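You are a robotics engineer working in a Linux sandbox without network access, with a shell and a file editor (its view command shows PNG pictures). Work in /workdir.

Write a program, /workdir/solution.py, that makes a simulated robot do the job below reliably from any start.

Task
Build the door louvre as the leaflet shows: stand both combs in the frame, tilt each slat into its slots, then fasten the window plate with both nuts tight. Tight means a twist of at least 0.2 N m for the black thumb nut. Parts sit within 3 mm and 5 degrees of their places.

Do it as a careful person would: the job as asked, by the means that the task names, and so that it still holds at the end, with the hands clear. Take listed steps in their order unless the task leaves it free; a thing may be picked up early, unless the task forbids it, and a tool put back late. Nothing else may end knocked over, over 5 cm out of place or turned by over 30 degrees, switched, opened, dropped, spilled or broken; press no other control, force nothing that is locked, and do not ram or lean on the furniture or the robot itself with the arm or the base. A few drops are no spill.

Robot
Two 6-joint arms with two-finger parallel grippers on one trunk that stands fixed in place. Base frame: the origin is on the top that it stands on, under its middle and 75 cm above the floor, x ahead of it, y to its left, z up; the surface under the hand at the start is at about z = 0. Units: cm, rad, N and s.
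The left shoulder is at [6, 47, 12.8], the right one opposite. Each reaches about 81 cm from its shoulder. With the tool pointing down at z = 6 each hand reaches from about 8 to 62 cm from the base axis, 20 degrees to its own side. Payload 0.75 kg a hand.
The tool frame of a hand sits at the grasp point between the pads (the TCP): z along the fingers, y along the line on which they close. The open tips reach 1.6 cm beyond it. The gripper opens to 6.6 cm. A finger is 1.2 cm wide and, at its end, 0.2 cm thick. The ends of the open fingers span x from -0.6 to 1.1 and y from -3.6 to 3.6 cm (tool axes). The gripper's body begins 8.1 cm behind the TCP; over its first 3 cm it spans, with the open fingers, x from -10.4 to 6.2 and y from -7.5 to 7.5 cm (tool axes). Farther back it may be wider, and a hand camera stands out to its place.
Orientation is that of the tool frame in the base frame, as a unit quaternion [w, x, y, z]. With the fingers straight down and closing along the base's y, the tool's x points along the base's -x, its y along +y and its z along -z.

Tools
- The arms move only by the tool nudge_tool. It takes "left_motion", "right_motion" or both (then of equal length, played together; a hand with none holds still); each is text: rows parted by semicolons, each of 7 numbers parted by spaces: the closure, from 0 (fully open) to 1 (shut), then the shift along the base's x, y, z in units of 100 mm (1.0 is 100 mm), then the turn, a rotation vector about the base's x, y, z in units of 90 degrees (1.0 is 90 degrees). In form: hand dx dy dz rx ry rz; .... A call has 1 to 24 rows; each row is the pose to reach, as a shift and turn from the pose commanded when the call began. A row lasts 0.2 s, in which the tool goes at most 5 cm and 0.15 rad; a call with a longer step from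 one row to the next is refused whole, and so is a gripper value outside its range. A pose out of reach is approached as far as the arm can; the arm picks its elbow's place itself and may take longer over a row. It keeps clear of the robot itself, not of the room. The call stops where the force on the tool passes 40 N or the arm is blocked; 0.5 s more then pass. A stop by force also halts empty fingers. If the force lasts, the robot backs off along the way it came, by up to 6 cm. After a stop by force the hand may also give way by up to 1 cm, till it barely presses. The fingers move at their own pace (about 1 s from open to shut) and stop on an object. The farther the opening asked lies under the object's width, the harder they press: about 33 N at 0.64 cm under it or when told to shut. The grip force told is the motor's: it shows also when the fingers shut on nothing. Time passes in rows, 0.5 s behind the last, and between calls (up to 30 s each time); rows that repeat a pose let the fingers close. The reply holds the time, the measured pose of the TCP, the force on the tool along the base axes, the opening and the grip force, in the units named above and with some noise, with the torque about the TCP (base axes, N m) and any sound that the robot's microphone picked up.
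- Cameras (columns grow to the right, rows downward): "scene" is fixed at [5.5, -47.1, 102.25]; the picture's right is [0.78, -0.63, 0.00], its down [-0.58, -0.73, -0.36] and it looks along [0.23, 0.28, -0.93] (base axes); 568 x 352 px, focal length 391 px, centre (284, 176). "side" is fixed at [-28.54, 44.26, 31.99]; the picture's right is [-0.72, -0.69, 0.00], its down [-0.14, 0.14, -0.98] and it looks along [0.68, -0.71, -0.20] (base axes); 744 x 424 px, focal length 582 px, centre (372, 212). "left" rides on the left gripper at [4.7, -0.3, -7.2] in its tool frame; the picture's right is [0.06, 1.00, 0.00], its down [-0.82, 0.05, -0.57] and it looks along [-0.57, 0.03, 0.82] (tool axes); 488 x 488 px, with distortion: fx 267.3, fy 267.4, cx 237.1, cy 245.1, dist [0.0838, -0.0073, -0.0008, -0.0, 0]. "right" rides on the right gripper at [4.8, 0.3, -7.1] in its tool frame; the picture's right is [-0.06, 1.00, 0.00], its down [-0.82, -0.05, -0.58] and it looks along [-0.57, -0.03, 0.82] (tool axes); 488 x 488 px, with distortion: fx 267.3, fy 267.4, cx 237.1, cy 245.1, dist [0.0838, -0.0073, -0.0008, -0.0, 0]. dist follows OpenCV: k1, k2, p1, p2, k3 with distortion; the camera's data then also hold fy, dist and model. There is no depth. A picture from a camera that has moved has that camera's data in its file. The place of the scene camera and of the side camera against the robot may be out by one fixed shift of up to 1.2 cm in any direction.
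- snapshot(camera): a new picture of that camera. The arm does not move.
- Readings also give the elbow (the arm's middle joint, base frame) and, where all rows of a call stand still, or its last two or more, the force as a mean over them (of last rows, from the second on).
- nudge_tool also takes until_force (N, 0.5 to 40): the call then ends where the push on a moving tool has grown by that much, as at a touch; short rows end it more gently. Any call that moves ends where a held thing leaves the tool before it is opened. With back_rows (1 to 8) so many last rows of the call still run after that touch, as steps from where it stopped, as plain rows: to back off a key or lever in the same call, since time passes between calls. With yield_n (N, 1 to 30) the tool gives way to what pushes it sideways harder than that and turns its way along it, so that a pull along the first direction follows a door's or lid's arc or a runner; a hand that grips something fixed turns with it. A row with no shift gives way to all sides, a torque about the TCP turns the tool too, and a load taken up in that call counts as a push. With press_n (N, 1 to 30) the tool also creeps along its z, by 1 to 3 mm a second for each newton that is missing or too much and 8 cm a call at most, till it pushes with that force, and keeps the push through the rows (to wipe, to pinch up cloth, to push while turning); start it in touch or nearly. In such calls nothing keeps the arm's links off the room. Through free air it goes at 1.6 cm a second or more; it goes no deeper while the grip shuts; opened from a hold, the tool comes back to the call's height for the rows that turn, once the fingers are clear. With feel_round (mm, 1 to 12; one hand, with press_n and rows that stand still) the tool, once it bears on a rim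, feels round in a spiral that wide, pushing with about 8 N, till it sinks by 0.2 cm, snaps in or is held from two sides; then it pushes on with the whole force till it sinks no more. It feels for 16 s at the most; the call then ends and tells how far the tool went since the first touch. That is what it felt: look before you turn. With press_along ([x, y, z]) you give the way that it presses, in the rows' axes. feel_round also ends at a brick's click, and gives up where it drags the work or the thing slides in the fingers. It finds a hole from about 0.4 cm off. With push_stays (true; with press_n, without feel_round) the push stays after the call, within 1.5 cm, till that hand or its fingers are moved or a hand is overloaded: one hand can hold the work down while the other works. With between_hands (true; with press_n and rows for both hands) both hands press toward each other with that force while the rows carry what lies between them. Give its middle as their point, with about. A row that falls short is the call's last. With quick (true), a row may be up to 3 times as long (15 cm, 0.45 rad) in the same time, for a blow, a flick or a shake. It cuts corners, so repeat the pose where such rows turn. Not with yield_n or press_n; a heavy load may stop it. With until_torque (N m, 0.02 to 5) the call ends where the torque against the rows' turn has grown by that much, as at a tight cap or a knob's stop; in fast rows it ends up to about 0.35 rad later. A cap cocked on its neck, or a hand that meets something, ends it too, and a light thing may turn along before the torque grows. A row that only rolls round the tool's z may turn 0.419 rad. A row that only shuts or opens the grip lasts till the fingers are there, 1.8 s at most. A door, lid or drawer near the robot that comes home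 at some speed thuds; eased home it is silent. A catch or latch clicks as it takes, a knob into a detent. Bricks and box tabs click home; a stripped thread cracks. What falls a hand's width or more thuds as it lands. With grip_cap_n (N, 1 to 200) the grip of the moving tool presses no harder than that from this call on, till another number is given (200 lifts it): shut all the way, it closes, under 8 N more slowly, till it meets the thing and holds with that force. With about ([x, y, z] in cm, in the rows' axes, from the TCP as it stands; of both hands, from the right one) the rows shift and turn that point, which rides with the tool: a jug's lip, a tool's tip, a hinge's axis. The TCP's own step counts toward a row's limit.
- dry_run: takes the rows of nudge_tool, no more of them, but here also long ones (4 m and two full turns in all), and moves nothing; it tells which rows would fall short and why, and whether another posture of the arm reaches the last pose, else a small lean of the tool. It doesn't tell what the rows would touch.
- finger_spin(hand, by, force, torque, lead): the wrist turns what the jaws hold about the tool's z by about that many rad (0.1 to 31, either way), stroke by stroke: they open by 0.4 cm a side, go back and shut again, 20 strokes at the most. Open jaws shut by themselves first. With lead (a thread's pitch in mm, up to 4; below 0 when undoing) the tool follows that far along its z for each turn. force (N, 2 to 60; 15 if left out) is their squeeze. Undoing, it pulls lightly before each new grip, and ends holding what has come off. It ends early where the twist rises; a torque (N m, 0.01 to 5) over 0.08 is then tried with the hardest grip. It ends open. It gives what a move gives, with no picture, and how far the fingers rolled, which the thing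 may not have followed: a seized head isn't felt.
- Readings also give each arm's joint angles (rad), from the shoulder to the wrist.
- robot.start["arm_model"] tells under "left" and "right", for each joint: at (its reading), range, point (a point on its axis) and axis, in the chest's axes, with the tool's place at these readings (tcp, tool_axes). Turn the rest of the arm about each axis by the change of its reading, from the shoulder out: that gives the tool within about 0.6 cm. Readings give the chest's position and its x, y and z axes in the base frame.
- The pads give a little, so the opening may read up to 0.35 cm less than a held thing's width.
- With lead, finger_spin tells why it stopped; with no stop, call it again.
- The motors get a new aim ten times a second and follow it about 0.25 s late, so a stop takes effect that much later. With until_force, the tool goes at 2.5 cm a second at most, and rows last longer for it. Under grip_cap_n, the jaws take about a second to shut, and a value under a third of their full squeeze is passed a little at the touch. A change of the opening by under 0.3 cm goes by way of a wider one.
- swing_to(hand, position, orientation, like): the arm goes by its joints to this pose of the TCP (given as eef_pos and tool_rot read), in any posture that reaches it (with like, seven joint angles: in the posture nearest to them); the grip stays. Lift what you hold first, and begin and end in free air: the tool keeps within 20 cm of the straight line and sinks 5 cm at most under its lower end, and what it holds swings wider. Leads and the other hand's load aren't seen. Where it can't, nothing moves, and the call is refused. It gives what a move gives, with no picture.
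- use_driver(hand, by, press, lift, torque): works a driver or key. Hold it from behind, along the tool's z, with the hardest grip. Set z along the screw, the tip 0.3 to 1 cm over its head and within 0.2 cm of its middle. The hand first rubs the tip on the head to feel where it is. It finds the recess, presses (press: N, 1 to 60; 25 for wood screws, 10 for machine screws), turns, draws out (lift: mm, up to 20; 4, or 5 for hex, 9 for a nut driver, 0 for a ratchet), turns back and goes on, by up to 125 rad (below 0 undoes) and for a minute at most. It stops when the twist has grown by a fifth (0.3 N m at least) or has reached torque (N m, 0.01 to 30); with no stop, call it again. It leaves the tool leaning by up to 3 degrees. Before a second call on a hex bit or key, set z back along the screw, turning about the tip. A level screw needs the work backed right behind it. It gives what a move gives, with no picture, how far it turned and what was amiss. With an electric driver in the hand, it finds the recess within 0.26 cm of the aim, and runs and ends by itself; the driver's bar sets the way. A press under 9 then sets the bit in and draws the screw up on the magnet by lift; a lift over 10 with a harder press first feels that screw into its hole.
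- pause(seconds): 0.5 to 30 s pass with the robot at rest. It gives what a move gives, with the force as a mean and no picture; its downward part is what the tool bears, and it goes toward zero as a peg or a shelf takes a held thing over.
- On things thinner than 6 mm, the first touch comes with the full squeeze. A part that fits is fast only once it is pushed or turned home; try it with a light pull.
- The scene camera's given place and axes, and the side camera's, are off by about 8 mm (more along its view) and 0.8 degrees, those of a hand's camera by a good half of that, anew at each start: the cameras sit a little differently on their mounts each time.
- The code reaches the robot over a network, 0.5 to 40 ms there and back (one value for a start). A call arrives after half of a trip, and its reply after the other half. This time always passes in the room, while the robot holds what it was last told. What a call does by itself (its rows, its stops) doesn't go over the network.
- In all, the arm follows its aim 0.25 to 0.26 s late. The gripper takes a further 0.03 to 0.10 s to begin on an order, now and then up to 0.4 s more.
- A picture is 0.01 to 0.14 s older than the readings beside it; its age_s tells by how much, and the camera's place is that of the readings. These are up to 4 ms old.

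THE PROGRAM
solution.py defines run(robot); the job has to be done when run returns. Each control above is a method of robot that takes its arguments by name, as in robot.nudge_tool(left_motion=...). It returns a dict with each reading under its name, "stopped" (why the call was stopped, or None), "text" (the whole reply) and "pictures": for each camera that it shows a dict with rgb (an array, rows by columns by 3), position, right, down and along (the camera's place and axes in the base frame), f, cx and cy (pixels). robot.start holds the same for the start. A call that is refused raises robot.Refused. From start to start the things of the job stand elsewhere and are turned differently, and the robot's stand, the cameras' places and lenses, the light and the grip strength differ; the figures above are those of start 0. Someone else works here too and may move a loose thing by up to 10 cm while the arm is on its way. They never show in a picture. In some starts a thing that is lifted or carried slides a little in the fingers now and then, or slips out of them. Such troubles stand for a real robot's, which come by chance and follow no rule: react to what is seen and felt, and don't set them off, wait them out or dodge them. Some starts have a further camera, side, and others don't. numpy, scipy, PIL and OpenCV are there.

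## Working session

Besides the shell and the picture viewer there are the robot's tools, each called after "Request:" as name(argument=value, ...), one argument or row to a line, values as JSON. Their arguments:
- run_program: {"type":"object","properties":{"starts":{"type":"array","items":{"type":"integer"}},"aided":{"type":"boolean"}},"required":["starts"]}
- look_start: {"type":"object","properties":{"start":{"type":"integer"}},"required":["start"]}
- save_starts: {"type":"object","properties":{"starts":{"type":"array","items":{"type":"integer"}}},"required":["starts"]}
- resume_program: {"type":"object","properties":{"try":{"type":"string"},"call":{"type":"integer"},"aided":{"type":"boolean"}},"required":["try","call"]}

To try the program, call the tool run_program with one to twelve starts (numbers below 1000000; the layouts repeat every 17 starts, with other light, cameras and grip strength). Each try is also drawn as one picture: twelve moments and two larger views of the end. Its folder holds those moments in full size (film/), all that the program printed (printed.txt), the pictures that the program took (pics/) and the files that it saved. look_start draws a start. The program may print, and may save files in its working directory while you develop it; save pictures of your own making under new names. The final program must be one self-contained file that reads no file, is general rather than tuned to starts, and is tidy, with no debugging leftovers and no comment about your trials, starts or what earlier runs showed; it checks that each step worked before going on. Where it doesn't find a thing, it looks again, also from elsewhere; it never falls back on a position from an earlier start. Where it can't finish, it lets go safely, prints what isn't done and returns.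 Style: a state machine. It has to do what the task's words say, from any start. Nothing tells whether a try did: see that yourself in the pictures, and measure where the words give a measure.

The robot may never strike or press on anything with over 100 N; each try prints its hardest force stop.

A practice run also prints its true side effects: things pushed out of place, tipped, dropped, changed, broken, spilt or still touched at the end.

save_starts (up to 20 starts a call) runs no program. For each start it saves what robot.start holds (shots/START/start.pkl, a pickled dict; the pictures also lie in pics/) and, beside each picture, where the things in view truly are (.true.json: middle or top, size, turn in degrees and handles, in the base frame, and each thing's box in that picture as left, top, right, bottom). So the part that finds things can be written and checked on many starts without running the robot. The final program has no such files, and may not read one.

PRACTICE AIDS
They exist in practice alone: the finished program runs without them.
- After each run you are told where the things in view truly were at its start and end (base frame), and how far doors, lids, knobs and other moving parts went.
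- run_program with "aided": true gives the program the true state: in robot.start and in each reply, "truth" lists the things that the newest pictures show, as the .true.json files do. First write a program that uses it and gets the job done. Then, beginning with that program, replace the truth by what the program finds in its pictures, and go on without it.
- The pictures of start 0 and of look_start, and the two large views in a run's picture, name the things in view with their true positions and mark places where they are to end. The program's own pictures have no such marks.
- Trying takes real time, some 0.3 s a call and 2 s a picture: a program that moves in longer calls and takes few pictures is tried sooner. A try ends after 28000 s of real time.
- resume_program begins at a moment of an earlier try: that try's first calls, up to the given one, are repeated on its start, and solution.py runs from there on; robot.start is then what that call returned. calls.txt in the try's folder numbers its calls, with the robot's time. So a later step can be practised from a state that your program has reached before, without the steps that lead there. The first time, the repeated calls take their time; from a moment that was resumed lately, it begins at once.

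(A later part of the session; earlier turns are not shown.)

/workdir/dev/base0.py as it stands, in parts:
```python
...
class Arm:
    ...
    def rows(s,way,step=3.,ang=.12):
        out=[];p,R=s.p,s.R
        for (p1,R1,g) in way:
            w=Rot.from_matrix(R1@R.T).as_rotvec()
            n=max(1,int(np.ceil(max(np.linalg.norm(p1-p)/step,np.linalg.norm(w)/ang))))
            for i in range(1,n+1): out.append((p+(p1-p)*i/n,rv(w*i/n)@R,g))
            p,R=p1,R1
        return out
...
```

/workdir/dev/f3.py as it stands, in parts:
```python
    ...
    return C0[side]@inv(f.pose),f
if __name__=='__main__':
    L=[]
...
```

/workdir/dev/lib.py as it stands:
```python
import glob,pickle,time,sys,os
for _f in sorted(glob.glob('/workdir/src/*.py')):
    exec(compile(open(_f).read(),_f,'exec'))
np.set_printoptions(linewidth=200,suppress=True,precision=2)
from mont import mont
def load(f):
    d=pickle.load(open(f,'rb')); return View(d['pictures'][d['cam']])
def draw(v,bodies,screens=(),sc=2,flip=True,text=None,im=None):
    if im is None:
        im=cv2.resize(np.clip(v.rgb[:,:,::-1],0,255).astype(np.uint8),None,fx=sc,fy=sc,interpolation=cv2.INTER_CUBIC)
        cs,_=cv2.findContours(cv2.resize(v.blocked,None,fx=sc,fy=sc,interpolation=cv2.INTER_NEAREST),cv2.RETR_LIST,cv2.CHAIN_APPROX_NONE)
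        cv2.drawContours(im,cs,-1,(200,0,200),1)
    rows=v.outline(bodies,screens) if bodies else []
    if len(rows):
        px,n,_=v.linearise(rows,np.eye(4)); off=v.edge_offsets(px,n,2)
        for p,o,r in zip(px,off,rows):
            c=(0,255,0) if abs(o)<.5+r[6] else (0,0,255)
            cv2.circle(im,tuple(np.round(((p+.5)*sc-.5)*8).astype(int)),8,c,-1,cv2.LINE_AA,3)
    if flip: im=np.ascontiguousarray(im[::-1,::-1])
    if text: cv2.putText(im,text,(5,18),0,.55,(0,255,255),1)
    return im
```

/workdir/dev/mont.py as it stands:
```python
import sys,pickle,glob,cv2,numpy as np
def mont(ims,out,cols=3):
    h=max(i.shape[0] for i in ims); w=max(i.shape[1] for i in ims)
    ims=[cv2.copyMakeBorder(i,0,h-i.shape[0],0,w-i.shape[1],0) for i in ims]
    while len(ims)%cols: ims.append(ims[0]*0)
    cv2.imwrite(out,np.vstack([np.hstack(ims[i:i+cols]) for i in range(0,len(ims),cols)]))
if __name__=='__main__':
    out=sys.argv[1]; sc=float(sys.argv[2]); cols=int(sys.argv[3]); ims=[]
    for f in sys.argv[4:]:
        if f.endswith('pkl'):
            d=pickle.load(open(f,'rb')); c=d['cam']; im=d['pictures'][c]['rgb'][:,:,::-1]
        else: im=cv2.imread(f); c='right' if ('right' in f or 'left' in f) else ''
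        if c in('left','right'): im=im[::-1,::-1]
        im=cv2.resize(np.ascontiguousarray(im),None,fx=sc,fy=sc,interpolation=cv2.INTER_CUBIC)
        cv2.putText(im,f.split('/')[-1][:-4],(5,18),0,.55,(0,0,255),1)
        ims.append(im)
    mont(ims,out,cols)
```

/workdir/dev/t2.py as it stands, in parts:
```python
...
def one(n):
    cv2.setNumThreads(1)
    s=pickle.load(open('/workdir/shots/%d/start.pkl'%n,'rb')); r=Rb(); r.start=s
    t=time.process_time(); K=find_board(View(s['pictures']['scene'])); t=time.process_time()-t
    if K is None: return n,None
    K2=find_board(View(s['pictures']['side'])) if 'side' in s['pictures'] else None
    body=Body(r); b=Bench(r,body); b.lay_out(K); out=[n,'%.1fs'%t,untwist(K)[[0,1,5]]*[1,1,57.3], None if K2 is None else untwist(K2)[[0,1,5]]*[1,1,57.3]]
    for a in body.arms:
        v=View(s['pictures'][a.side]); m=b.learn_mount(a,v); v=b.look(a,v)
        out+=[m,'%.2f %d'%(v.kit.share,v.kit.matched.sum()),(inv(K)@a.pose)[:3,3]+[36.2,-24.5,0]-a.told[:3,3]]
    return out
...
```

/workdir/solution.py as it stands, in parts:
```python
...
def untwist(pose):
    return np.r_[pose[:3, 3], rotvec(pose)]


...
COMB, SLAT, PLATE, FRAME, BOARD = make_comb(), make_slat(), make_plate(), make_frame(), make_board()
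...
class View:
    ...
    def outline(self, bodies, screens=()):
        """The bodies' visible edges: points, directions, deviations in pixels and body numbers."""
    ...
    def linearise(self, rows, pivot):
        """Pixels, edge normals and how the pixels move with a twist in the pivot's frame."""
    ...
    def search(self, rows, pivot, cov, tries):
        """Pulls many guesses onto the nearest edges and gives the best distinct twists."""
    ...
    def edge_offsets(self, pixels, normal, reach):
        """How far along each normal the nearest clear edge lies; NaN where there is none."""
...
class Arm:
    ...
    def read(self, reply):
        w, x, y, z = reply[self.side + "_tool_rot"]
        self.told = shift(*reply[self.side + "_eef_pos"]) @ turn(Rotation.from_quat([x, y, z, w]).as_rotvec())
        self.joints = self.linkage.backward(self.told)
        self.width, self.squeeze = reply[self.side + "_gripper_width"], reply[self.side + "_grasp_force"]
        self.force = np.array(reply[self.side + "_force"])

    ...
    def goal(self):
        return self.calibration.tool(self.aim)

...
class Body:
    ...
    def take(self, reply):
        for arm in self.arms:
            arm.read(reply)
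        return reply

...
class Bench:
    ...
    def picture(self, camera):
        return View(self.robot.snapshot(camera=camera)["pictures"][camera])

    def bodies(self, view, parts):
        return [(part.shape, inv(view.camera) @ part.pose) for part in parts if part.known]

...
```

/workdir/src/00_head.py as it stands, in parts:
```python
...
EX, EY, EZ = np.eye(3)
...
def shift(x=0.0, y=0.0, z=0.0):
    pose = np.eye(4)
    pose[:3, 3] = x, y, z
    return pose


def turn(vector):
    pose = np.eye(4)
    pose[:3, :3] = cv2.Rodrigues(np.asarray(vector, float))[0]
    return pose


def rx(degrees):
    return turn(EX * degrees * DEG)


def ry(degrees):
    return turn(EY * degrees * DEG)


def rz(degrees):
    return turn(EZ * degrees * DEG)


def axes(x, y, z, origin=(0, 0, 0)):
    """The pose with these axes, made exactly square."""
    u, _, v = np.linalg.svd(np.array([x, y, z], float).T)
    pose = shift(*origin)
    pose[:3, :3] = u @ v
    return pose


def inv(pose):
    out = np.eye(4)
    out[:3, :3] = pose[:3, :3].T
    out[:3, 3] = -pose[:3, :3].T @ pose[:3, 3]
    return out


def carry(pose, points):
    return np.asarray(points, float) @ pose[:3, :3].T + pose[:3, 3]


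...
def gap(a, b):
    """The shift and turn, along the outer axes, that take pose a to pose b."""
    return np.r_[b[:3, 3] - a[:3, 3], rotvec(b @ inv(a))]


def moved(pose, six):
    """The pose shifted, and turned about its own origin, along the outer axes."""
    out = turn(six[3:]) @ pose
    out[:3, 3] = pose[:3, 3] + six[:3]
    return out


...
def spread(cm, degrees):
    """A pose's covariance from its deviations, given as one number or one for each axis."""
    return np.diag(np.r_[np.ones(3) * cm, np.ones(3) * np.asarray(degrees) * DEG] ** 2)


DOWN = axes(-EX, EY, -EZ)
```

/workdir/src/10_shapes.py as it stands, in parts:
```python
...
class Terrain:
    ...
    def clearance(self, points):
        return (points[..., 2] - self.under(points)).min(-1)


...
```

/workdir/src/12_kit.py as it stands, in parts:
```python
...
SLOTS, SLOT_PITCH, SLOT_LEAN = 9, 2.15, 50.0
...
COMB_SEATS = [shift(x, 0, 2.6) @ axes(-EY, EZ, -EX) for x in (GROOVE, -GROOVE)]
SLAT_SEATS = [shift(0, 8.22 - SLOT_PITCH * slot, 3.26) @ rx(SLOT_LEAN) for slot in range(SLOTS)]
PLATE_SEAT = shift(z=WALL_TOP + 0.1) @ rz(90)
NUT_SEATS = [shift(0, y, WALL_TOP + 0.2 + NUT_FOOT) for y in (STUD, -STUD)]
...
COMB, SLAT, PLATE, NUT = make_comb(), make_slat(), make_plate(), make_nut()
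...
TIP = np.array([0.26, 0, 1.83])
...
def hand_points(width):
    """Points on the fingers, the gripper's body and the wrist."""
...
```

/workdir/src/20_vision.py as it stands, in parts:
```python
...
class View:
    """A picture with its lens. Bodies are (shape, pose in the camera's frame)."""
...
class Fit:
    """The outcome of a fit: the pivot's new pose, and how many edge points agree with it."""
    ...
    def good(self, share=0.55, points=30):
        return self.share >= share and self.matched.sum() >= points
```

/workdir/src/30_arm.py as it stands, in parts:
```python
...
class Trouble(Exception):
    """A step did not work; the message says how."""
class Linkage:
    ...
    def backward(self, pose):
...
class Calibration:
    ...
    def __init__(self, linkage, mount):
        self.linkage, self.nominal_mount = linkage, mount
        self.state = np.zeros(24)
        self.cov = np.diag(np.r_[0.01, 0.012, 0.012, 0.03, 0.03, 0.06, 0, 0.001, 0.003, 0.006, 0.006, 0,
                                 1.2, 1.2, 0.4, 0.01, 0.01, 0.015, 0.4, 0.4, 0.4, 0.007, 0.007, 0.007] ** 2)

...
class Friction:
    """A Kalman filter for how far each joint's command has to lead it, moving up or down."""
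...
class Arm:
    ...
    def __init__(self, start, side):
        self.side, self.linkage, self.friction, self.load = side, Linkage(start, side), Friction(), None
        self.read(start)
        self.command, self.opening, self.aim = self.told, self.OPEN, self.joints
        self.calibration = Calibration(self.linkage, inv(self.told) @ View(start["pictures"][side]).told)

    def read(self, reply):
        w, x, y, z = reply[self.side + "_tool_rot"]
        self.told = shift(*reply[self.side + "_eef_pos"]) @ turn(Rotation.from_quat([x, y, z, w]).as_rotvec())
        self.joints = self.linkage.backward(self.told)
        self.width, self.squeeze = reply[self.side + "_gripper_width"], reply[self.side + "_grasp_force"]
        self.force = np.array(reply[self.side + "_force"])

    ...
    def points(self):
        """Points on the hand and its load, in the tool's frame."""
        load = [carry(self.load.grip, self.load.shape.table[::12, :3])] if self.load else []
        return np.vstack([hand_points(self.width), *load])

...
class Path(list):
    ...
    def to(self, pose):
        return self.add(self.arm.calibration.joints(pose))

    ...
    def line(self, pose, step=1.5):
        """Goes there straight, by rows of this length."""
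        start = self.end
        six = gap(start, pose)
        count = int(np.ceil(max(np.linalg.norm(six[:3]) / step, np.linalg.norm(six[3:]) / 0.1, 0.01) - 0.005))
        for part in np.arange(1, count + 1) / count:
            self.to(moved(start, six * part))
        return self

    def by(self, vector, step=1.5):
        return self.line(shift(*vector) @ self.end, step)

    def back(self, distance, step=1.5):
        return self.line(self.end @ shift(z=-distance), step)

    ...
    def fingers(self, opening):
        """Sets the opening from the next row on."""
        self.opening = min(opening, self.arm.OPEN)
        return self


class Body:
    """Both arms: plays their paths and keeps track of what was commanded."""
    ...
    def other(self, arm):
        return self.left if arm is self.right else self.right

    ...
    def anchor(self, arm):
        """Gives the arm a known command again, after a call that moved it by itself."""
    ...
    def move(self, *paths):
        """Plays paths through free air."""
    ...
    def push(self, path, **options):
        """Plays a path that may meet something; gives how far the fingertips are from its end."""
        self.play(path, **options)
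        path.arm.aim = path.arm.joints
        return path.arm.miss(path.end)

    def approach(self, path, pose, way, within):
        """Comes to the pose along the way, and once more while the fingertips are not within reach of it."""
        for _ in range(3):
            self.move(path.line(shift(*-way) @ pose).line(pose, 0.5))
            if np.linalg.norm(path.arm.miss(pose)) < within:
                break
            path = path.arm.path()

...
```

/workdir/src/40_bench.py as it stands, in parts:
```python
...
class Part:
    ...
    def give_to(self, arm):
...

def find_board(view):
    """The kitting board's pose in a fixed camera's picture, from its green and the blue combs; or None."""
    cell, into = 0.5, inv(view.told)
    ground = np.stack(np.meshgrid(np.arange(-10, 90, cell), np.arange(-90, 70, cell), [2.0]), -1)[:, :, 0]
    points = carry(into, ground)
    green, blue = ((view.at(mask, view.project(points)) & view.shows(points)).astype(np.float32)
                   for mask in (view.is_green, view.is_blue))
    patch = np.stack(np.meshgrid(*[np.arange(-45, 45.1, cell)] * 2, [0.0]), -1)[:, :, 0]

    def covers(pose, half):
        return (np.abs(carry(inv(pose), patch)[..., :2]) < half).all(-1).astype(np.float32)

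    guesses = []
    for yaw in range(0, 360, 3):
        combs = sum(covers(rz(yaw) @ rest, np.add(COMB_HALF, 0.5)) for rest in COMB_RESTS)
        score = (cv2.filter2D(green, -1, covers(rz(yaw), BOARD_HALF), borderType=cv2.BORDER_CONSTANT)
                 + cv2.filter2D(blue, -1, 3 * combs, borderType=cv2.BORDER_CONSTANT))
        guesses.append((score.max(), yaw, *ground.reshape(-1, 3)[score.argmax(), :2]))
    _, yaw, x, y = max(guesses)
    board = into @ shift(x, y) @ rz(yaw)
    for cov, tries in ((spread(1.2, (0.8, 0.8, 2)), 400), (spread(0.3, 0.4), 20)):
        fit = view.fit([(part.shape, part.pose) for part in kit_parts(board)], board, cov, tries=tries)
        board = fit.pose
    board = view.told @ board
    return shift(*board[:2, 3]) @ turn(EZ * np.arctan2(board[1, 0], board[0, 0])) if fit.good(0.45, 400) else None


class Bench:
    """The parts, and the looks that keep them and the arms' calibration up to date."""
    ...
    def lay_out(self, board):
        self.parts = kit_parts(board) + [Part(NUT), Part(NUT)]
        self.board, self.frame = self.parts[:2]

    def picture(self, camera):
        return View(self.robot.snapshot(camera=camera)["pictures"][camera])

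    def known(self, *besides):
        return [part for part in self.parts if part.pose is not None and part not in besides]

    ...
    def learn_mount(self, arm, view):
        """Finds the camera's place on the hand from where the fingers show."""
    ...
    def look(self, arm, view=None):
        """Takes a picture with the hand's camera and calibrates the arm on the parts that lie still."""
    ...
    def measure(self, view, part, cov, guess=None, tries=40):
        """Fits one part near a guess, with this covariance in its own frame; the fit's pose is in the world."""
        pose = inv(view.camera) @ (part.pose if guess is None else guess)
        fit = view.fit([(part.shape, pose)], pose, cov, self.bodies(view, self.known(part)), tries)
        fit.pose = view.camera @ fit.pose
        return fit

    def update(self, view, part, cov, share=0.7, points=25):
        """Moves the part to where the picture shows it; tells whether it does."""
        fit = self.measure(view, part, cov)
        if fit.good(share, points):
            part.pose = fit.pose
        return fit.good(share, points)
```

```bash
cd /workdir; sed -i 's/1.2, 1.2, 0.4, 0.01, 0.01, 0.015/1.6, 1.6, 0.4, 0.01, 0.01, 0.015/' src/30_arm.py
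sed -i 's|np.linalg.norm(six\[3:\]) / 0.1, 0.01)|np.linalg.norm(six[3:]) / 0.13, 0.01)|' src/30_arm.py
cat > src/50_grips.py <<'E'


# ---------------------------------------------------------------------------------------------
# Grips: poses of the tool in a part's frame
# ---------------------------------------------------------------------------------------------

def edge_grip(at, depth, lean=0.0):
    """From the part's +z side, closing across its y, with the fingertips this far past its middle plane."""
    return shift(at) @ ry(lean) @ shift(z=-depth) @ DOWN @ shift(*-TIP)


def pinch(at, height, lean):
    """From the part's +y side, closing on its faces."""
    return shift(at, height) @ rz(lean) @ axes(-EX, -EZ, -EY) @ shift(*-TIP)


class Blade:
    """How a comb or a slat is handled.

    It is picked by its edges, held on edge by the left hand and pinched by the right one, which
    slides it down its own y into its seat. The grips hold for any of its flips. Entry is how far
    from the seat it first meets the frame or the combs, short how far from it the fingers let go.
    """

    def __init__(self, name, width, thickness, flips, picks, hold, pinched, entry, short, sway):
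        self.name, self.width, self.thickness, self.flips = name, width, thickness, flips
        self.picks, self.hold, self.pinched = picks, hold, pinched
        self.entry, self.short, self.sway = entry, short, sway


HALF_TURNS = [shift(), ry(180), rx(180), rz(180)]
BLADES = {COMB: Blade("comb", 4.4, 0.3, HALF_TURNS[:2], (0.05, -2.1, -4.25), 4.35, pinch(0, 0.2, 0), 4.4, -0.15, 0.25),
          SLAT: Blade("slat", 3.6, 0.2, HALF_TURNS, (-1.0, -3.0), 3.0, pinch(-1.7, 0.95, 15), 3.7, 0.25, 0.0)}
ALIKE = {COMB: HALF_TURNS[:1], SLAT: HALF_TURNS, PLATE: HALF_TURNS}
E
cat > src/60_job.py <<'E'


# ---------------------------------------------------------------------------------------------
# The job
# ---------------------------------------------------------------------------------------------

class Job:
    """The state machine. Each state does one thing, checks it and returns the next state."""

    def __init__(self, robot):
        self.robot, self.body = robot, Body(robot)
        self.left, self.right = self.body.arms
        self.bench = Bench(robot, self.body)
        self.steps = ([(COMB, seat) for seat in COMB_SEATS] + [(SLAT, seat) for seat in SLAT_SEATS]
                      + [(PLATE, PLATE_SEAT)] + [(NUT, seat) for seat in NUT_SEATS])
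        self.part, self.seat, self.setbacks = None, None, 0

    # Moves ---------------------------------------------------------------------------------

    def swing(self, path, pose):
        return path.swing(pose, self.bench.terrain())

    def aside(self, arm, point):
        """The path that takes an arm clear of work at this point."""
        y = max(20, point[1] + 26) if arm is self.left else min(-30, point[1] - 26)
        return self.swing(arm.path().fingers(arm.OPEN), shift(27, y, 18) @ DOWN)

    def go(self, arm, pose):
        """Takes one arm to the pose and the other out of its way."""
        self.body.move(self.swing(arm.path(), pose), self.aside(self.body.other(arm), pose[:3, 3]))

    def squeeze(self, arm, width):
        self.body.grip(arm, 0)
        if not self.holds(arm, width):
            raise Trouble("the fingers did not close on the part")

    @staticmethod
    def holds(arm, width):
        return max(width - 0.45, 0.03) < arm.width < width + 0.2

    # States: getting ready -----------------------------------------------------------------

    def survey(self):
        """Finds the board and calibrates both arms on a round of looks at it."""
        bench, pictures = self.bench, self.robot.start["pictures"]
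        board = find_board(View(pictures["scene"]))
        bench.lay_out(board)
        mounted = {}
        for arm in self.body.arms:
            view = View(pictures[arm.side])
            mounted[arm] = bench.learn_mount(arm, view)
            bench.look(arm, view)
            self.body.anchor(arm)
        for poses in ((shift(-6, 32, 12), shift(0, -2, 14) @ rx(-30)),
                      (shift(-9, 25, 14) @ rx(-45), shift(-2, -6, 14) @ rx(35)),
                      (shift(-6, 36, 14) @ rz(-40), shift(0, 0, 14) @ rz(-90))):
            self.body.move(*(self.swing(arm.path(), board @ pose @ DOWN) for arm, pose in zip(self.body.arms, poses)))
            for arm in self.body.arms:
                view = bench.picture(arm.side)
                mounted[arm] = mounted[arm] or bench.learn_mount(arm, view)
                bench.look(arm, view)
        return self.choose

    def choose(self):
        """Takes up the leaflet's next step, with the nearest part that suits it."""
        if not self.steps:
            return None
        shape, seat = self.steps[0]
        self.seat = self.bench.frame.pose @ seat
        loose = [part for part in self.bench.parts if part.shape is shape and not part.fitted]
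        self.part = min(loose, key=lambda part: np.inf if part.pose is None
                        else np.linalg.norm(gap(part.pose, self.seat)[:3]))
        return self.pick

    def done(self):
        self.part.fitted, self.setbacks = True, 0
        self.steps.pop(0)
        return self.choose

    # States: combs and slats ---------------------------------------------------------------

    def edge_picks(self, blade):
        """The ways to take a blade by its edges, as (cost, arm, pose)."""
        terrain = self.bench.terrain(self.part, spare=0.2)
        for arm, flip in itertools.product(self.body.arms, blade.flips):
            face = self.part.pose @ flip @ (rx(180) if arm is self.left else shift())
            places = (blade.hold,) if arm is self.left else blade.picks
            for at, lean in itertools.product(places, (0, 12, -12, 24, -24)) if face[2, 2] > 0 else ():
                lowest = terrain.clearance(carry(face @ edge_grip(at, 0, lean), hand_points(blade.width + 1.2)))
                depth = min(1.0, lowest + 0.1)
                pose = face @ edge_grip(at, depth, lean)
                margin = arm.margin(pose, pose @ shift(z=-6))
                if lowest > 0 and margin > 0:
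                    cost = ((arm is self.right) * 0.5 + abs(lean) / 60 + 0.1 * places.index(at) - depth
                            - 4 * min(margin, 0.2) - 0.05 * margin - 0.1 * (pose[0, 0] < 0))
                    yield cost, arm, pose

    def best(self, options):
        option = min(options, key=lambda option: option[0], default=None)
        if option is None:
            raise Trouble("no hand can take the part as it lies")
        return option[1:]

    def pick(self):
        part, blade = self.part, BLADES[self.part.shape]
        arm, pose = self.best(self.edge_picks(blade))
        arm.opening = arm.OPEN
        self.go(arm, pose @ shift(z=-6))
        before = part.pose
        if not self.bench.update(self.bench.look(arm), part, spread((0.3, 0.3, 0.03), (0.3, 0.3, 3))):
            raise Trouble("the part is not where it was")
        pose = part.pose @ inv(before) @ pose
        self.body.push(arm.path().fingers(blade.width + 1.2).line(pose @ shift(z=-2.5)).line(pose, 1.0))
        self.squeeze(arm, blade.width)
        part.give_to(arm)
        self.body.move(arm.path().by(2 * EZ, 1.0).by(4 * EZ, 2.0))
        return self.relay if arm is self.right else self.hand_over

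    def flip_for(self, nominal):
        """The flip of the held blade in which its grip is most like the nominal one."""
        return max(BLADES[self.part.shape].flips, key=lambda flip: np.trace((self.part.grip @ flip @ nominal)[:3, :3]))

    def station(self, flip, *grips):
        """Where between the hands to hold the part on edge, for the right and the left hand to have these grips."""
        terrain, options = self.bench.terrain(spare=0.5), []
        for x, y, z, yaw in itertools.product((24, 27, 30), (-15, -12, -9), (13.5, 15.5), (0, -12, 12, -24, 24)):
            pose = shift(x, y, z) @ rz(yaw) @ rx(90)
            tools = [(arm, pose @ grip) for arm, grip in grips]
            margin = min(arm.margin(tool, tool @ shift(z=-6)) for arm, tool in tools)
            room = min(terrain.clearance(carry(tool, hand_points(5))) for _, tool in tools)
            options.append((-min(margin, 0.3) - 0.2 * min(room, 1.0) + 0.002 * abs(yaw)
                            + 0.004 * np.linalg.norm(pose[:3, 3] - (27, -12, 13.5)), pose @ inv(flip)))
        return self.best(options)[0]

    def pass_on(self, taker, flip, grip, width, *later):
        """The other hand takes the held blade with this grip."""
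        part, giver = self.part, self.part.holder
        place = self.station(flip, (giver, inv(part.grip @ flip)), (taker, grip), *later)
        self.body.move(self.swing(giver.path(), place @ inv(part.grip)),
                       self.swing(taker.path().fingers(width + 1.8), place @ flip @ grip @ shift(z=-6.5)))
        if not self.bench.update(self.bench.look(giver), part, spread((0.3, 0.1, 0.3), (4, 4, 2))):
            raise Trouble("the part does not show in the fingers")
        self.bench.update(self.bench.look(taker), part, spread(0.1, 0.5))
        pose = part.pose @ flip @ grip
        self.body.approach(taker.path().line(pose @ shift(z=-3), 2.0), pose, pose[:3, 2], 0.25)
        self.squeeze(taker, width)
        part.give_to(taker)
        self.body.grip(giver, giver.width + 1.7)
        self.body.move(giver.path().back(2.5, 1.25).fingers(giver.OPEN).back(3 if giver is self.left else 6, 2.0))

    def relay(self):
        blade = BLADES[self.part.shape]
        self.pass_on(self.left, self.flip_for(DOWN), rx(180) @ edge_grip(blade.hold, 1.0), blade.width,
                     (self.right, blade.pinched))
        return self.hand_over

    def hand_over(self):
        blade = BLADES[self.part.shape]
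        self.pass_on(self.right, self.flip_for(rz(180)), blade.pinched, blade.thickness)
        return self.gauge

    def level_in_pinch(self):
        """Between the pads a blade can only lie in their middle plane."""
        grip = self.part.grip
        normal = EY * np.sign(grip[1, 2])
        self.part.grip = axes(grip[:3, 0] * (1, 0, 1), grip[:3, 1] * (1, 0, 1), normal, grip[:3, 3] * (1, 0, 1))

    def gauge(self):
        """The left camera measures how the blade sits in the pinch."""
        if not self.bench.update(self.bench.look(self.left), self.part, spread(0.3, 2)):
            raise Trouble("the part does not show in the fingers")
        self.level_in_pinch()
        return self.insert

    def insert(self):
        part, blade, arm, body = self.part, BLADES[self.part.shape], self.right, self.body
        seat = max((self.seat @ flip for flip in ALIKE[part.shape]),
                   key=lambda seat: arm.margin(seat @ inv(part.grip)))
        way, across = -self.seat[:3, 1], self.seat[:3, 2]

        def tool(out, aside=0.0):
            return shift(*(across * aside - way * out)) @ seat @ inv(part.grip)

        body.move(self.swing(arm.path(), tool(blade.entry + 4)).line(tool(blade.entry + 1.3)),
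                  self.aside(self.left, self.seat[:3, 3] + 15 * EY))
        self.bench.update(self.bench.look(arm), part, spread((0.02, 0.02, 0.06), (0.2, 0.4, 0.1)), 0.5, 15)
        body.approach(arm.path(), tool(blade.entry + 0.3), way, 0.15)
        sway = min(blade.sway + 0.15 * self.setbacks, 0.35)
        path = arm.path()
        for row in range(1, 13) if sway else (4, 8, 12):
            path.to(tool(blade.entry + 0.3 - 0.13 * row, sway * min(row / 6, 1) * np.sin(row * np.pi / 3)))
        short = blade.short + (0.55 if part.shape is SLAT and len(self.steps) == SLOTS + 3 else 0)
        if body.push(path) @ way < -0.5 or body.push(arm.path().line(tool(short), 0.5), until_force=14) @ way < -0.45:
            raise Trouble("the part did not slide in")
        part.give_to(None)
        body.grip(arm, blade.thickness + 0.55)
        part.pose = seat
        body.push(arm.path().by(-3.5 * way, 1.0).by(-2 * way, 2.0))
        return self.check

    def check(self):
        """Looks whether the part is in its seat."""
        part, arm = self.part, self.right
        arm.opening = arm.OPEN
        y = self.seat[1, 3] - (4 if part.shape is SLAT else 0)
        self.body.move(self.swing(arm.path(), shift(self.bench.frame.pose[0, 3] - 4, y, 14) @ DOWN))
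        fit = self.bench.measure(self.bench.look(arm), part, spread((0.15, 0.4, 0.05), (1, 1, 2)))
        if not fit.good(0.6, 25) or np.linalg.norm(fit.six[:3]) > 0.25:
            raise Trouble("the part is not in its seat")
        return self.done

    def run(self):
        state = self.survey
        while state:
            state = state()


def run(robot):
    Job(robot).run()
E
cd dev; cat > fake.py <<'E'
from lib import *
class Fake:
    """perfect kinematics, logs clearances"""
    Refused=RuntimeError
    def __init__(s,n=0):
        s.start=pickle.load(open('/workdir/shots/%d/start.pkl'%n,'rb')); s.r={k:v for k,v in s.start.items() if k!='pictures'}; s.t=0; s.n=0; s.cmd={}; s.log=True
    def put(s,side,P):
        s.cmd[side]=P; x,y,z,w=Rotation.from_matrix(P[:3,:3]).as_quat(); s.r[side+'_eef_pos']=P[:3,3]; s.r[side+'_tool_rot']=[w,x,y,z]
    def swing_to(s,hand,position,orientation,like):
        w,x,y,z=orientation; s.put(hand,shift(*position)@turn(Rotation.from_quat([x,y,z,w]).as_rotvec())); return s.r
    def nudge_tool(s,**kw):
        s.n+=1; job=s.job; rows={a:np.array([r.split() for r in kw[a.side+'_motion'].split(';')],float) for a in job.body.arms if a.side+'_motion' in kw}
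        n=len(next(iter(rows.values()))); s.t+=.2*n+.5; c0=dict(s.cmd); T=job.bench.terrain(*([job.part] if job.part else []),spare=0.0); lo={a.side[0]:9 for a in rows}; mg=dict(lo); ap=99
        for i in range(n):
            for a,r in rows.items():
                P=moved(c0[a.side],r[i,1:]*np.repeat([10,np.pi/2],3)); s.put(a.side,P); w=6.6*(1-r[i,0])
                if w<.01: w=s.width(a)
                s.r[a.side+'_gripper_width']=w; a.width=w
                lo[a.side[0]]=min(lo[a.side[0]],T.clearance(carry(P,a.points()))); mg[a.side[0]]=min(mg[a.side[0]],a.linkage.margin(a.linkage.backward(P)))
            ap=min(ap,cdist(*[carry(s.cmd[a.side],a.points()) for a in job.body.arms]).min())
        if s.log: print('  %3d %5.1f rows %2d'%(s.n,s.t,n),' '.join('%s %s clr %.1f mg %.2f'%(a.side[0],np.round(s.cmd[a.side][:3,3]),lo[a.side[0]],mg[a.side[0]]) for a in rows),'apart %.1f'%ap)
        return s.r
    def width(s,a): return s.want-.1
    def __getattr__(s,k):
        return lambda **kw: s.r
def make(n=0,board=shift(36.2,-24.5,0)):
    import lib
    r=Fake(n); job=r.job=Job(r)
    class V: calibrated=True
    Bench.look=lambda s,a,v=None:V(); Bench.picture=lambda s,c:V(); Bench.learn_mount=lambda s,a,v:True
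    def meas(s,v,part,cov,guess=None,tries=0):
        f=Fit(part.pose if guess is None else guess,1); f.share=1; f.matched[:]=500; return f
    Bench.measure=meas; Job.survey.__globals__['find_board']=lambda v:board
    Friction.lead=lambda s,l,w:np.zeros(6)
    sq=Job.squeeze
    def squeeze(s,a,w,*k): r.want=w; return sq(s,a,w,*k)
    Job.squeeze=squeeze
    return r,job
if __name__=='__main__':
    r,job=make(); job.steps=job.steps[:int(sys.argv[1])]; st=job.survey; t=time.time()
    while st:
        r.log=len(job.steps) in eval(sys.argv[2])
        if r.log or st==job.pick: print(st.__name__,len(job.steps),'%.0f'%r.t,'cpu %.0f'%(time.time()-t))
        st=st()
E
python3 fake.py 11 "(11,10,1)"
```

```text
survey 11 0 cpu 0
    1   1.5 rows  5 l [30.  8. 12.] clr 7.3 mg 0.23 r [ 36. -26.  14.] clr 9.0 mg 0.49 apart 13.4
    2   4.2 rows 11 l [27.  1. 14.] clr 6.1 mg 0.28 r [ 34. -30.  14.] clr 7.3 mg 0.56 apart 15.2
    3   7.5 rows 14 l [30. 12. 14.] clr 6.9 mg 0.28 r [ 36. -24.  14.] clr 8.2 mg 0.82 apart 17.4
choose 11 8 cpu 0
pick 11 8 cpu 0
    4   9.4 rows  7 l [27. 20. 18.] clr 9.0 mg 0.80 r [ 25. -25.  10.] clr 5.7 mg 0.62 apart 18.3
    5  11.1 rows  6 r [ 25. -25.   4.] clr 0.7 mg 0.58 apart 31.8
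    6  11.8 rows  1 r [ 25. -25.   4.] clr 0.7 mg 0.58 apart 32.5
    7  13.1 rows  4 r [ 25. -25.  10.] clr 1.0 mg 0.62 apart 29.9
relay 11 13 cpu 0
    8  18.4 rows 24 l [32. -5. 13.] clr 3.1 mg 0.69 r [ 27. -13.  13.] clr 2.3 mg 0.64 apart 4.9
    9  20.1 rows  6 l [ 32. -11.  13.] clr 3.1 mg 0.56 apart 1.1
   10  20.8 rows  1 l [ 32. -11.  13.] clr 3.1 mg 0.56 apart 0.9
   11  21.5 rows  1 r [ 27. -13.  13.] clr 3.1 mg 0.64 apart 1.5
   12  23.0 rows  5 r [ 27. -21.  13.] clr 3.1 mg 0.51 apart 1.0
hand_over 11 23 cpu 1
   13  27.3 rows 19 l [ 32. -11.  13.] clr 3.1 mg 0.56 r [ 27. -12.  22.] clr 3.3 mg 0.55 apart 0.8
   14  29.0 rows  6 r [ 27. -12.  16.] clr 9.0 mg 0.67 apart 0.9
   15  29.7 rows  1 r [ 27. -12.  16.] clr 9.0 mg 0.82 apart 0.2
   16  30.4 rows  1 l [ 32. -11.  13.] clr 3.1 mg 0.56 apart 1.4
   17  31.7 rows  4 l [32. -6. 13.] clr 3.1 mg 0.59 apart 0.9
gauge 11 32 cpu 1
insert 11 32 cpu 1
   18  35.8 rows 18 l [27. 20. 18.] clr 3.1 mg 0.67 r [ 47. -25.  12.] clr 1.5 mg 0.76 apart 3.0
   19  36.9 rows  3 r [ 47. -25.  11.] clr 0.5 mg 0.80 apart 31.3
   20  39.8 rows 12 r [ 47. -25.   9.] clr -1.0 mg 0.78 apart 31.5
   21  41.7 rows  7 r [ 47. -25.   6.] clr -4.3 mg 0.75 apart 31.8
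   22  42.4 rows  1 r [ 47. -25.   6.] clr 2.3 mg 0.75 apart 32.5
   23  43.9 rows  5 r [ 47. -25.  11.] clr 3.1 mg 0.76 apart 31.4
check 11 44 cpu 1
   24  47.0 rows 13 r [ 38. -24.  14.] clr 7.9 mg 0.82 apart 27.4
done 11 47 cpu 1
choose 10 47 cpu 1
pick 10 47 cpu 1
   25  49.5 rows 10 l [27. 20. 18.] clr 9.0 mg 0.80 r [ 37. -59.  10.] clr 5.8 mg 0.82 apart 31.4
   26  51.2 rows  6 r [ 37. -59.   4.] clr 0.7 mg 0.61 apart 64.3
   27  51.9 rows  1 r [ 37. -59.   4.] clr 0.7 mg 0.61 apart 65.0
   28  53.2 rows  4 r [ 37. -59.  10.] clr 1.0 mg 0.65 apart 64.2
relay 10 53 cpu 1
   29  57.1 rows 17 l [32. -5. 13.] clr 3.1 mg 0.69 r [ 27. -13.  14.] clr 3.1 mg 0.64 apart 5.5
   30  58.8 rows  6 l [ 32. -11.  14.] clr 3.1 mg 0.56 apart 1.1
   31  59.5 rows  1 l [ 32. -11.  14.] clr 3.1 mg 0.56 apart 0.9
   32  60.2 rows  1 r [ 27. -13.  14.] clr 3.1 mg 0.64 apart 1.5
   33  61.7 rows  5 r [ 27. -21.  14.] clr 3.1 mg 0.51 apart 1.0
hand_over 10 62 cpu 2
   34  66.0 rows 19 l [ 32. -11.  14.] clr 3.1 mg 0.56 r [ 27. -12.  22.] clr 3.3 mg 0.55 apart 0.8
   35  67.7 rows  6 r [ 27. -12.  16.] clr 9.0 mg 0.67 apart 0.9
   36  68.4 rows  1 r [ 27. -12.  16.] clr 9.0 mg 0.82 apart 0.2
   37  69.1 rows  1 l [ 32. -11.  14.] clr 3.1 mg 0.56 apart 1.4
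   38  70.4 rows  4 l [32. -6. 13.] clr 3.1 mg 0.59 apart 0.9
gauge 10 70 cpu 2
insert 10 70 cpu 2
   39  74.7 rows 19 l [27. 20. 18.] clr 3.1 mg 0.67 r [ 38. -25.  12.] clr 1.5 mg 0.82 apart 4.0
   40  75.8 rows  3 r [ 38. -25.  11.] clr 0.5 mg 0.87 apart 30.4
   41  78.7 rows 12 r [ 38. -25.   9.] clr -1.0 mg 0.85 apart 30.9
   42  80.6 rows  7 r [ 38. -25.   6.] clr -4.3 mg 0.75 apart 31.7
   43  81.3 rows  1 r [ 38. -25.   6.] clr 2.3 mg 0.75 apart 32.3
   44  82.8 rows  5 r [ 38. -25.  11.] clr 3.1 mg 0.77 apart 31.3
check 10 83 cpu 2
   45  85.9 rows 13 r [ 38. -24.  14.] clr 7.9 mg 0.88 apart 27.5
done 10 86 cpu 2
pick 9 86 cpu 2
pick 8 122 cpu 3
pick 7 158 cpu 3
pick 6 190 cpu 4
pick 5 221 cpu 5
pick 4 247 cpu 5
pick 3 279 cpu 6
pick 2 305 cpu 6
choose 1 331 cpu 7
pick 1 331 cpu 7
  187 332.1 rows  5 l [33. 12. 10.] clr 6.6 mg 0.82 r [ 27. -30.  18.] clr 6.9 mg 0.81 apart 27.6
  188 333.8 rows  6 l [33. 12.  4.] clr 0.6 mg 0.78 apart 27.9
  189 334.5 rows  1 l [33. 12.  4.] clr 0.6 mg 0.78 apart 29.4
  190 335.8 rows  4 l [33. 12. 10.] clr 1.6 mg 0.81 apart 27.6
hand_over 1 336 cpu 7
  191 339.9 rows 18 l [ 30. -11.  13.] clr 3.4 mg 0.58 r [ 23. -12.  23.] clr 9.0 mg 0.74 apart 5.0
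  192 341.6 rows  6 r [ 25. -12.  16.] clr 9.0 mg 0.79 apart 0.9
  193 342.3 rows  1 r [ 25. -12.  16.] clr 9.0 mg 0.94 apart 0.8
  194 343.0 rows  1 l [ 30. -11.  13.] clr 3.4 mg 0.58 apart 1.2
  195 344.3 rows  4 l [30. -6. 13.] clr 3.4 mg 0.61 apart 0.9
gauge 1 344 cpu 7
insert 1 344 cpu 7
  196 349.0 rows 21 l [27. 20. 18.] clr 3.4 mg 0.69 r [ 40. -28.  10.] clr 1.0 mg 0.64 apart 2.8
  197 350.1 rows  3 r [ 40. -29.  10.] clr 0.2 mg 0.72 apart 26.6
  198 351.2 rows  3 r [ 40. -30.   8.] clr -0.6 mg 0.77 apart 27.7
  199 352.7 rows  5 r [ 40. -32.   7.] clr -0.7 mg 0.81 apart 28.8
  200 353.4 rows  1 r [ 40. -32.   7.] clr -0.9 mg 0.86 apart 30.2
  201 354.9 rows  5 r [ 40. -28.  11.] clr -0.2 mg 0.70 apart 26.0
check 1 355 cpu 7
  202 356.8 rows  7 r [ 38. -37.  14.] clr 1.5 mg 0.72 apart 27.6
done 1 357 cpu 7
```

```bash
cd /workdir; python3 - <<'E'
s=open('src/60_job.py').read(); a=s.index("    def run(self):")
open('src/90_run.py','w').write("\n"+s[a:]); open('src/60_job.py','w').write(s[:a].rstrip()+"\n")
E
cd dev; cat > dbg.py <<'E'
import pickle,time,io,base64,traceback,zlib
np.set_printoptions(linewidth=200,suppress=True,precision=2)
D=np.array([1,1,1,57.3,57.3,57.3])
class Spy:
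    def __init__(s,robot,n=0): s.r=robot; s.n=n; s.start=robot.start; s.Refused=robot.Refused; s.truth=robot.start.get('truth'); s.clock=0; s.t0=time.time(); s.last=robot.start
    def __getattr__(s,name):
        def call(**kw):
            s.n+=1
            try: r=getattr(s.r,name)(**kw)
            except s.Refused as e: print('  REFUSED',s.n,name,str(e)[:300]); raise
            if r.get('truth'): s.truth=r['truth']
            s.clock=r.get('clock',s.clock); s.last=r
            extra=[l for l in r.get('text','').split('\n') if l and not l.startswith(('clock','left_','right_','chest','left j','right j','stops so')) ]
            if name!='snapshot' and (extra or r.get('stopped')): print('  SAYS',s.n,name,' | '.join(extra)[:600],'| stopped=',str(r.get('stopped'))[:80])
            return r
        return call
def draw(v,bodies,screens=(),sc=2,text=None):
    im=cv2.resize(np.clip(v.rgb[:,:,::-1],0,255).astype(np.uint8),None,fx=sc,fy=sc,interpolation=cv2.INTER_CUBIC)
    rows=v.outline(bodies,screens) if bodies else []
    if len(rows):
        px,n,_=v.linearise(rows,np.eye(4)); off=v.edge_offsets(px,n,2)
        for p,o,r in zip(px,off,rows):
            c=(0,255,0) if abs(o)<.5+r[6] else (0,0,255)
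            cv2.circle(im,tuple(np.round(((p+.5)*sc-.5)*8).astype(int)),7,c,-1,cv2.LINE_AA,3)
    if v.rgb.shape[0]==v.rgb.shape[1]: im=np.ascontiguousarray(im[::-1,::-1])
    if text: cv2.putText(im,text,(5,40),0,.7,(0,255,255),2)
    return im
SHAPES=dict(COMB=COMB,SLAT=SLAT,PLATE=PLATE,NUT=NUT,FRAME=FRAME,BOARD=BOARD)
CLASSES={c.__name__:c for c in list(globals().values()) if isinstance(c,type) and c.__module__==__name__}
def freeze(obj,robot):
    class P(pickle.Pickler):
        def persistent_id(s,o):
            if o is robot: return 'robot'
            if isinstance(o,type) and CLASSES.get(o.__name__) is o: return 'c:'+o.__name__
            if isinstance(o,Shape): return [k for k,v in SHAPES.items() if v is o][0]
    f=io.BytesIO(); P(f,2).dump(obj); return f.getvalue()
def thaw(data,robot):
    class U(pickle.Unpickler):
        def persistent_load(s,k): return robot if k=='robot' else CLASSES[k[2:]] if k[:2]=='c:' else SHAPES[k]
    return U(io.BytesIO(data)).load()
G={}
def wrap(cls,name):
    def deco(f):
        old=getattr(cls,name); setattr(cls,name,lambda s,*a,**k:f(old,s,*a,**k))
    return deco
def st(tag,a,goal):
    r=G['r']; print('%4d %5.1f %-5s %s'%(r.n,r.clock,tag,a.side[0]),gap(goal@shift(*TIP),a.pose@shift(*TIP))*D,'F',a.force,'w',a.width)
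@wrap(Body,'move')
def _(old,s,*paths):
    try: old(s,*paths)
    finally:
        for p in paths: st('move',p.arm,p.end)
@wrap(Body,'push')
def _(old,s,p,**k): r=old(s,p,**k); st('push',p.arm,p.end); return r
@wrap(Body,'grip')
def _(old,s,a,o,**k): g=a.pose; old(s,a,o,**k); st('grip',a,g)
@wrap(Bench,'look')
def _(old,s,a,view=None):
    v=old(s,a,view); f=v.kit; v.n=G['r'].n; print('%4d       look  %s %.2f %d'%(v.n,a.side[0],f.share,f.matched.sum()),f.six*D)
    open('v%03d%s.pkl'%(v.n,a.side[0]),'wb').write(freeze(dict(bench=s,camera=v.camera),G['r'])); return v
@wrap(Bench,'measure')
def _(old,s,v,part,cov,*a,**k):
    f=old(s,v,part,cov,*a,**k)
    if not G.get('quiet'):
        print('           meas    %.2f %d'%(f.share,f.matched.sum()),f.six*D)
        B=s.bodies(v,s.known(part))+[(part.shape,inv(v.camera)@f.pose)]
        cv2.imwrite('d%03d.jpg'%G['r'].n,draw(v,B,sc=1.5,text='%d %s'%(G['r'].n,G.get('state',''))))
    return f
def traced(name,old):
    def state(s,*a):
        r=G['r']; G['state']=name; print('== %s call %d t %.0f real %.0f steps left %d'%(name,r.n,r.clock,time.time()-r.t0,len(s.steps)))
        open('s%03d.pkl'%r.n,'wb').write(freeze((s,name),r)) if not a else 0
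        return old(s,*a)
    state.__name__=name; return state
import re as _re
for _n in STATES: setattr(Job,_n,traced(_n,getattr(Job,_n)))
def begin(robot):
    if RESUME:
        r=G['r']=Spy(robot,RESUME[0]); job,name=thaw(zlib.decompress(base64.b64decode(RESUME[1])),r); return job,getattr(job,name)
    r=G['r']=Spy(robot); job=Job(r); return job,job.survey
def run(robot):
    job,state=begin(robot); job.run(state); print('END',G['r'].n,G['r'].clock,time.time()-G['r'].t0)
E
cat > build.py <<'E'
import glob,sys,re,base64,zlib
s=''.join(open(f).read() for f in sorted(glob.glob('/workdir/src/*.py')))
args=sys.argv[1:]; res=None
for a in list(args):
    if ':' in a:
        t,n=a.split(':'); args.remove(a)
        res=(int(n),base64.b64encode(zlib.compress(open(glob.glob('/workdir/runs/%s*/s%03d.pkl'%(t,int(n)))[0],'rb').read())).decode())
if args:
    states=[m for m in re.findall(r'\n    def (\w+)\(self(?:, trouble)?\)',s[s.index('class Job'):]) if re.search(r'self\.%s\b(?!\()'%m,s) or m=='recover']
    s+='\n\nSTATES=%r\nRESUME=%r\n'%(states,res)
for f in args: s+='\n\n'+open('/workdir/dev/'+f).read()
open('/workdir/solution.py','w').write(s); compile(s,'s','exec'); print(len(s.splitlines()),'lines')
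E
cat > ../src/90_run.py <<'E'

    def run(self, state):
        while state:
            state = state()


def run(robot):
    job = Job(robot)
    job.run(job.survey)
E
cat > e3.py <<'E'
def truth(name):
    r=G['r']; r.snapshot(camera='scene'); T=[t for t in r.truth if name in t['name']]
    for t in T: print('   truth',t['name'],t['centre'],t['yaw'],t['tilt'])
    return T
def plate_and_nuts(job):
    r=G['r']; body,bench,L,R=job.body,job.bench,job.left,job.right
    K=bench.board.pose@shift(-36.2,24.5,0); F=bench.frame.pose
    P=job.part=bench.parts[2]; G0=shift(0,5.1,0)@edge_grip(0,.5)
    job.go(R,P.pose@G0@shift(z=-8)); bench.update(bench.look(R),P,spread((.3,.3,.03),(.3,.3,2)))
    T=P.pose@G0; body.approach(R.path().fingers(3.6).line(T@shift(z=-2.5)),T,-EZ,.2); job.squeeze(R,2.2); P.give_to(R)
    body.move(R.path().by(2*EZ,1).by(5*EZ,2)); bench.update(bench.look(R),P,spread((.05,.1,.2),(1.5,2,1)))
    S=F@PLATE_SEAT; tool=lambda z,x=0,y=0: shift(x,y,z)@S@inv(P.grip)
    body.move(job.swing(R.path(),tool(4)).line(tool(2.3)),job.swing(L.path(),F@shift(-4,19,13)@rz(-70)@rx(0)@DOWN))
    print('margins',R.margin(R.pose),L.margin(L.pose))
    def sense():
        bench.update(bench.look(R),P,spread((.02,.1,.15),(1,1.5,.5)))
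        f=bench.measure(bench.look(L),P,spread(.15,1)); print('    L sees rel seat',untwist(inv(S)@f.pose)*D,'model',untwist(inv(S)@P.pose)*D)
    sense()
    for trial in range(7):
        body.approach(R.path(),tool(1.55),-EZ,.15)
        if trial<4 or trial==6:
            p=R.path().line(tool(1.1),.25)
            for k in range(22): a=k*np.pi/4; rad=.04+.012*k; p.to(tool(1.1-.005*k,rad*np.cos(a),rad*np.sin(a)))
            body.push(p)
            body.push(R.path().line(tool(.6),.25))
        else:
            body.push(R.path().line(tool(1.3),.25))
            body.take(r.nudge_tool(right_motion='1 0 0 0 0 0 0;1 0 0 0 0 0 0',press_n=4,feel_round=4)); st('felt',R,tool(1.3)); body.anchor(R); st('anch',R,tool(1.3))
        bench.update(bench.look(R),P,spread((.02,.1,.15),(1,2,.5)))
        f=bench.measure(bench.look(L),P,spread(.2,1.5)); print('    L sees rel seat',untwist(inv(S)@f.pose)*D,'model',untwist(inv(S)@P.pose)*D); truth('plate')
        if trial<6: body.push(R.path().line(tool(2.3),.5)); sense()
    P.give_to(None); body.grip(R,3.2); P.pose=S; body.push(R.path().by(3*EZ,1).fingers(6.6).by(4*EZ,2)); T=truth('window')
    bench.measure(bench.look(R),P,spread(.2,1.5)); open('s%03d.pkl'%r.n,'wb').write(freeze((job,'choose'),r)); print('saved',r.n)
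def run(robot):
    job,state=begin(robot); r=G['r']
    if abs(robot.start['left_eef_pos'][0]-34.59)<.02:
        job.steps=job.steps[:11]+[(None,None)]*3
        try:
            while state and len(job.steps)>3:
                state=state()
                if state==job.done: print('   truth',[(t['centre'],t['yaw'],t['tilt']) for t in r.truth if np.linalg.norm(np.array(t['centre'])[:2]-(inv(job.bench.board.pose)@job.seat)[:2,3]-[36.2,-24.5])<1.1 and 'frame' not in t['name']])
        except Trouble as e: print('TROUBLE',e)
    else:
        job.survey(); plate_and_nuts(job)
    print('END',r.n,r.clock,time.time()-r.t0)
E
python3 build.py dbg.py e3.py; grep -n "^STATES" ../solution.py
```

```text
1476 lines
1344:STATES=['choose', 'done', 'pick', 'relay', 'hand_over', 'gauge', 'insert', 'check']
```

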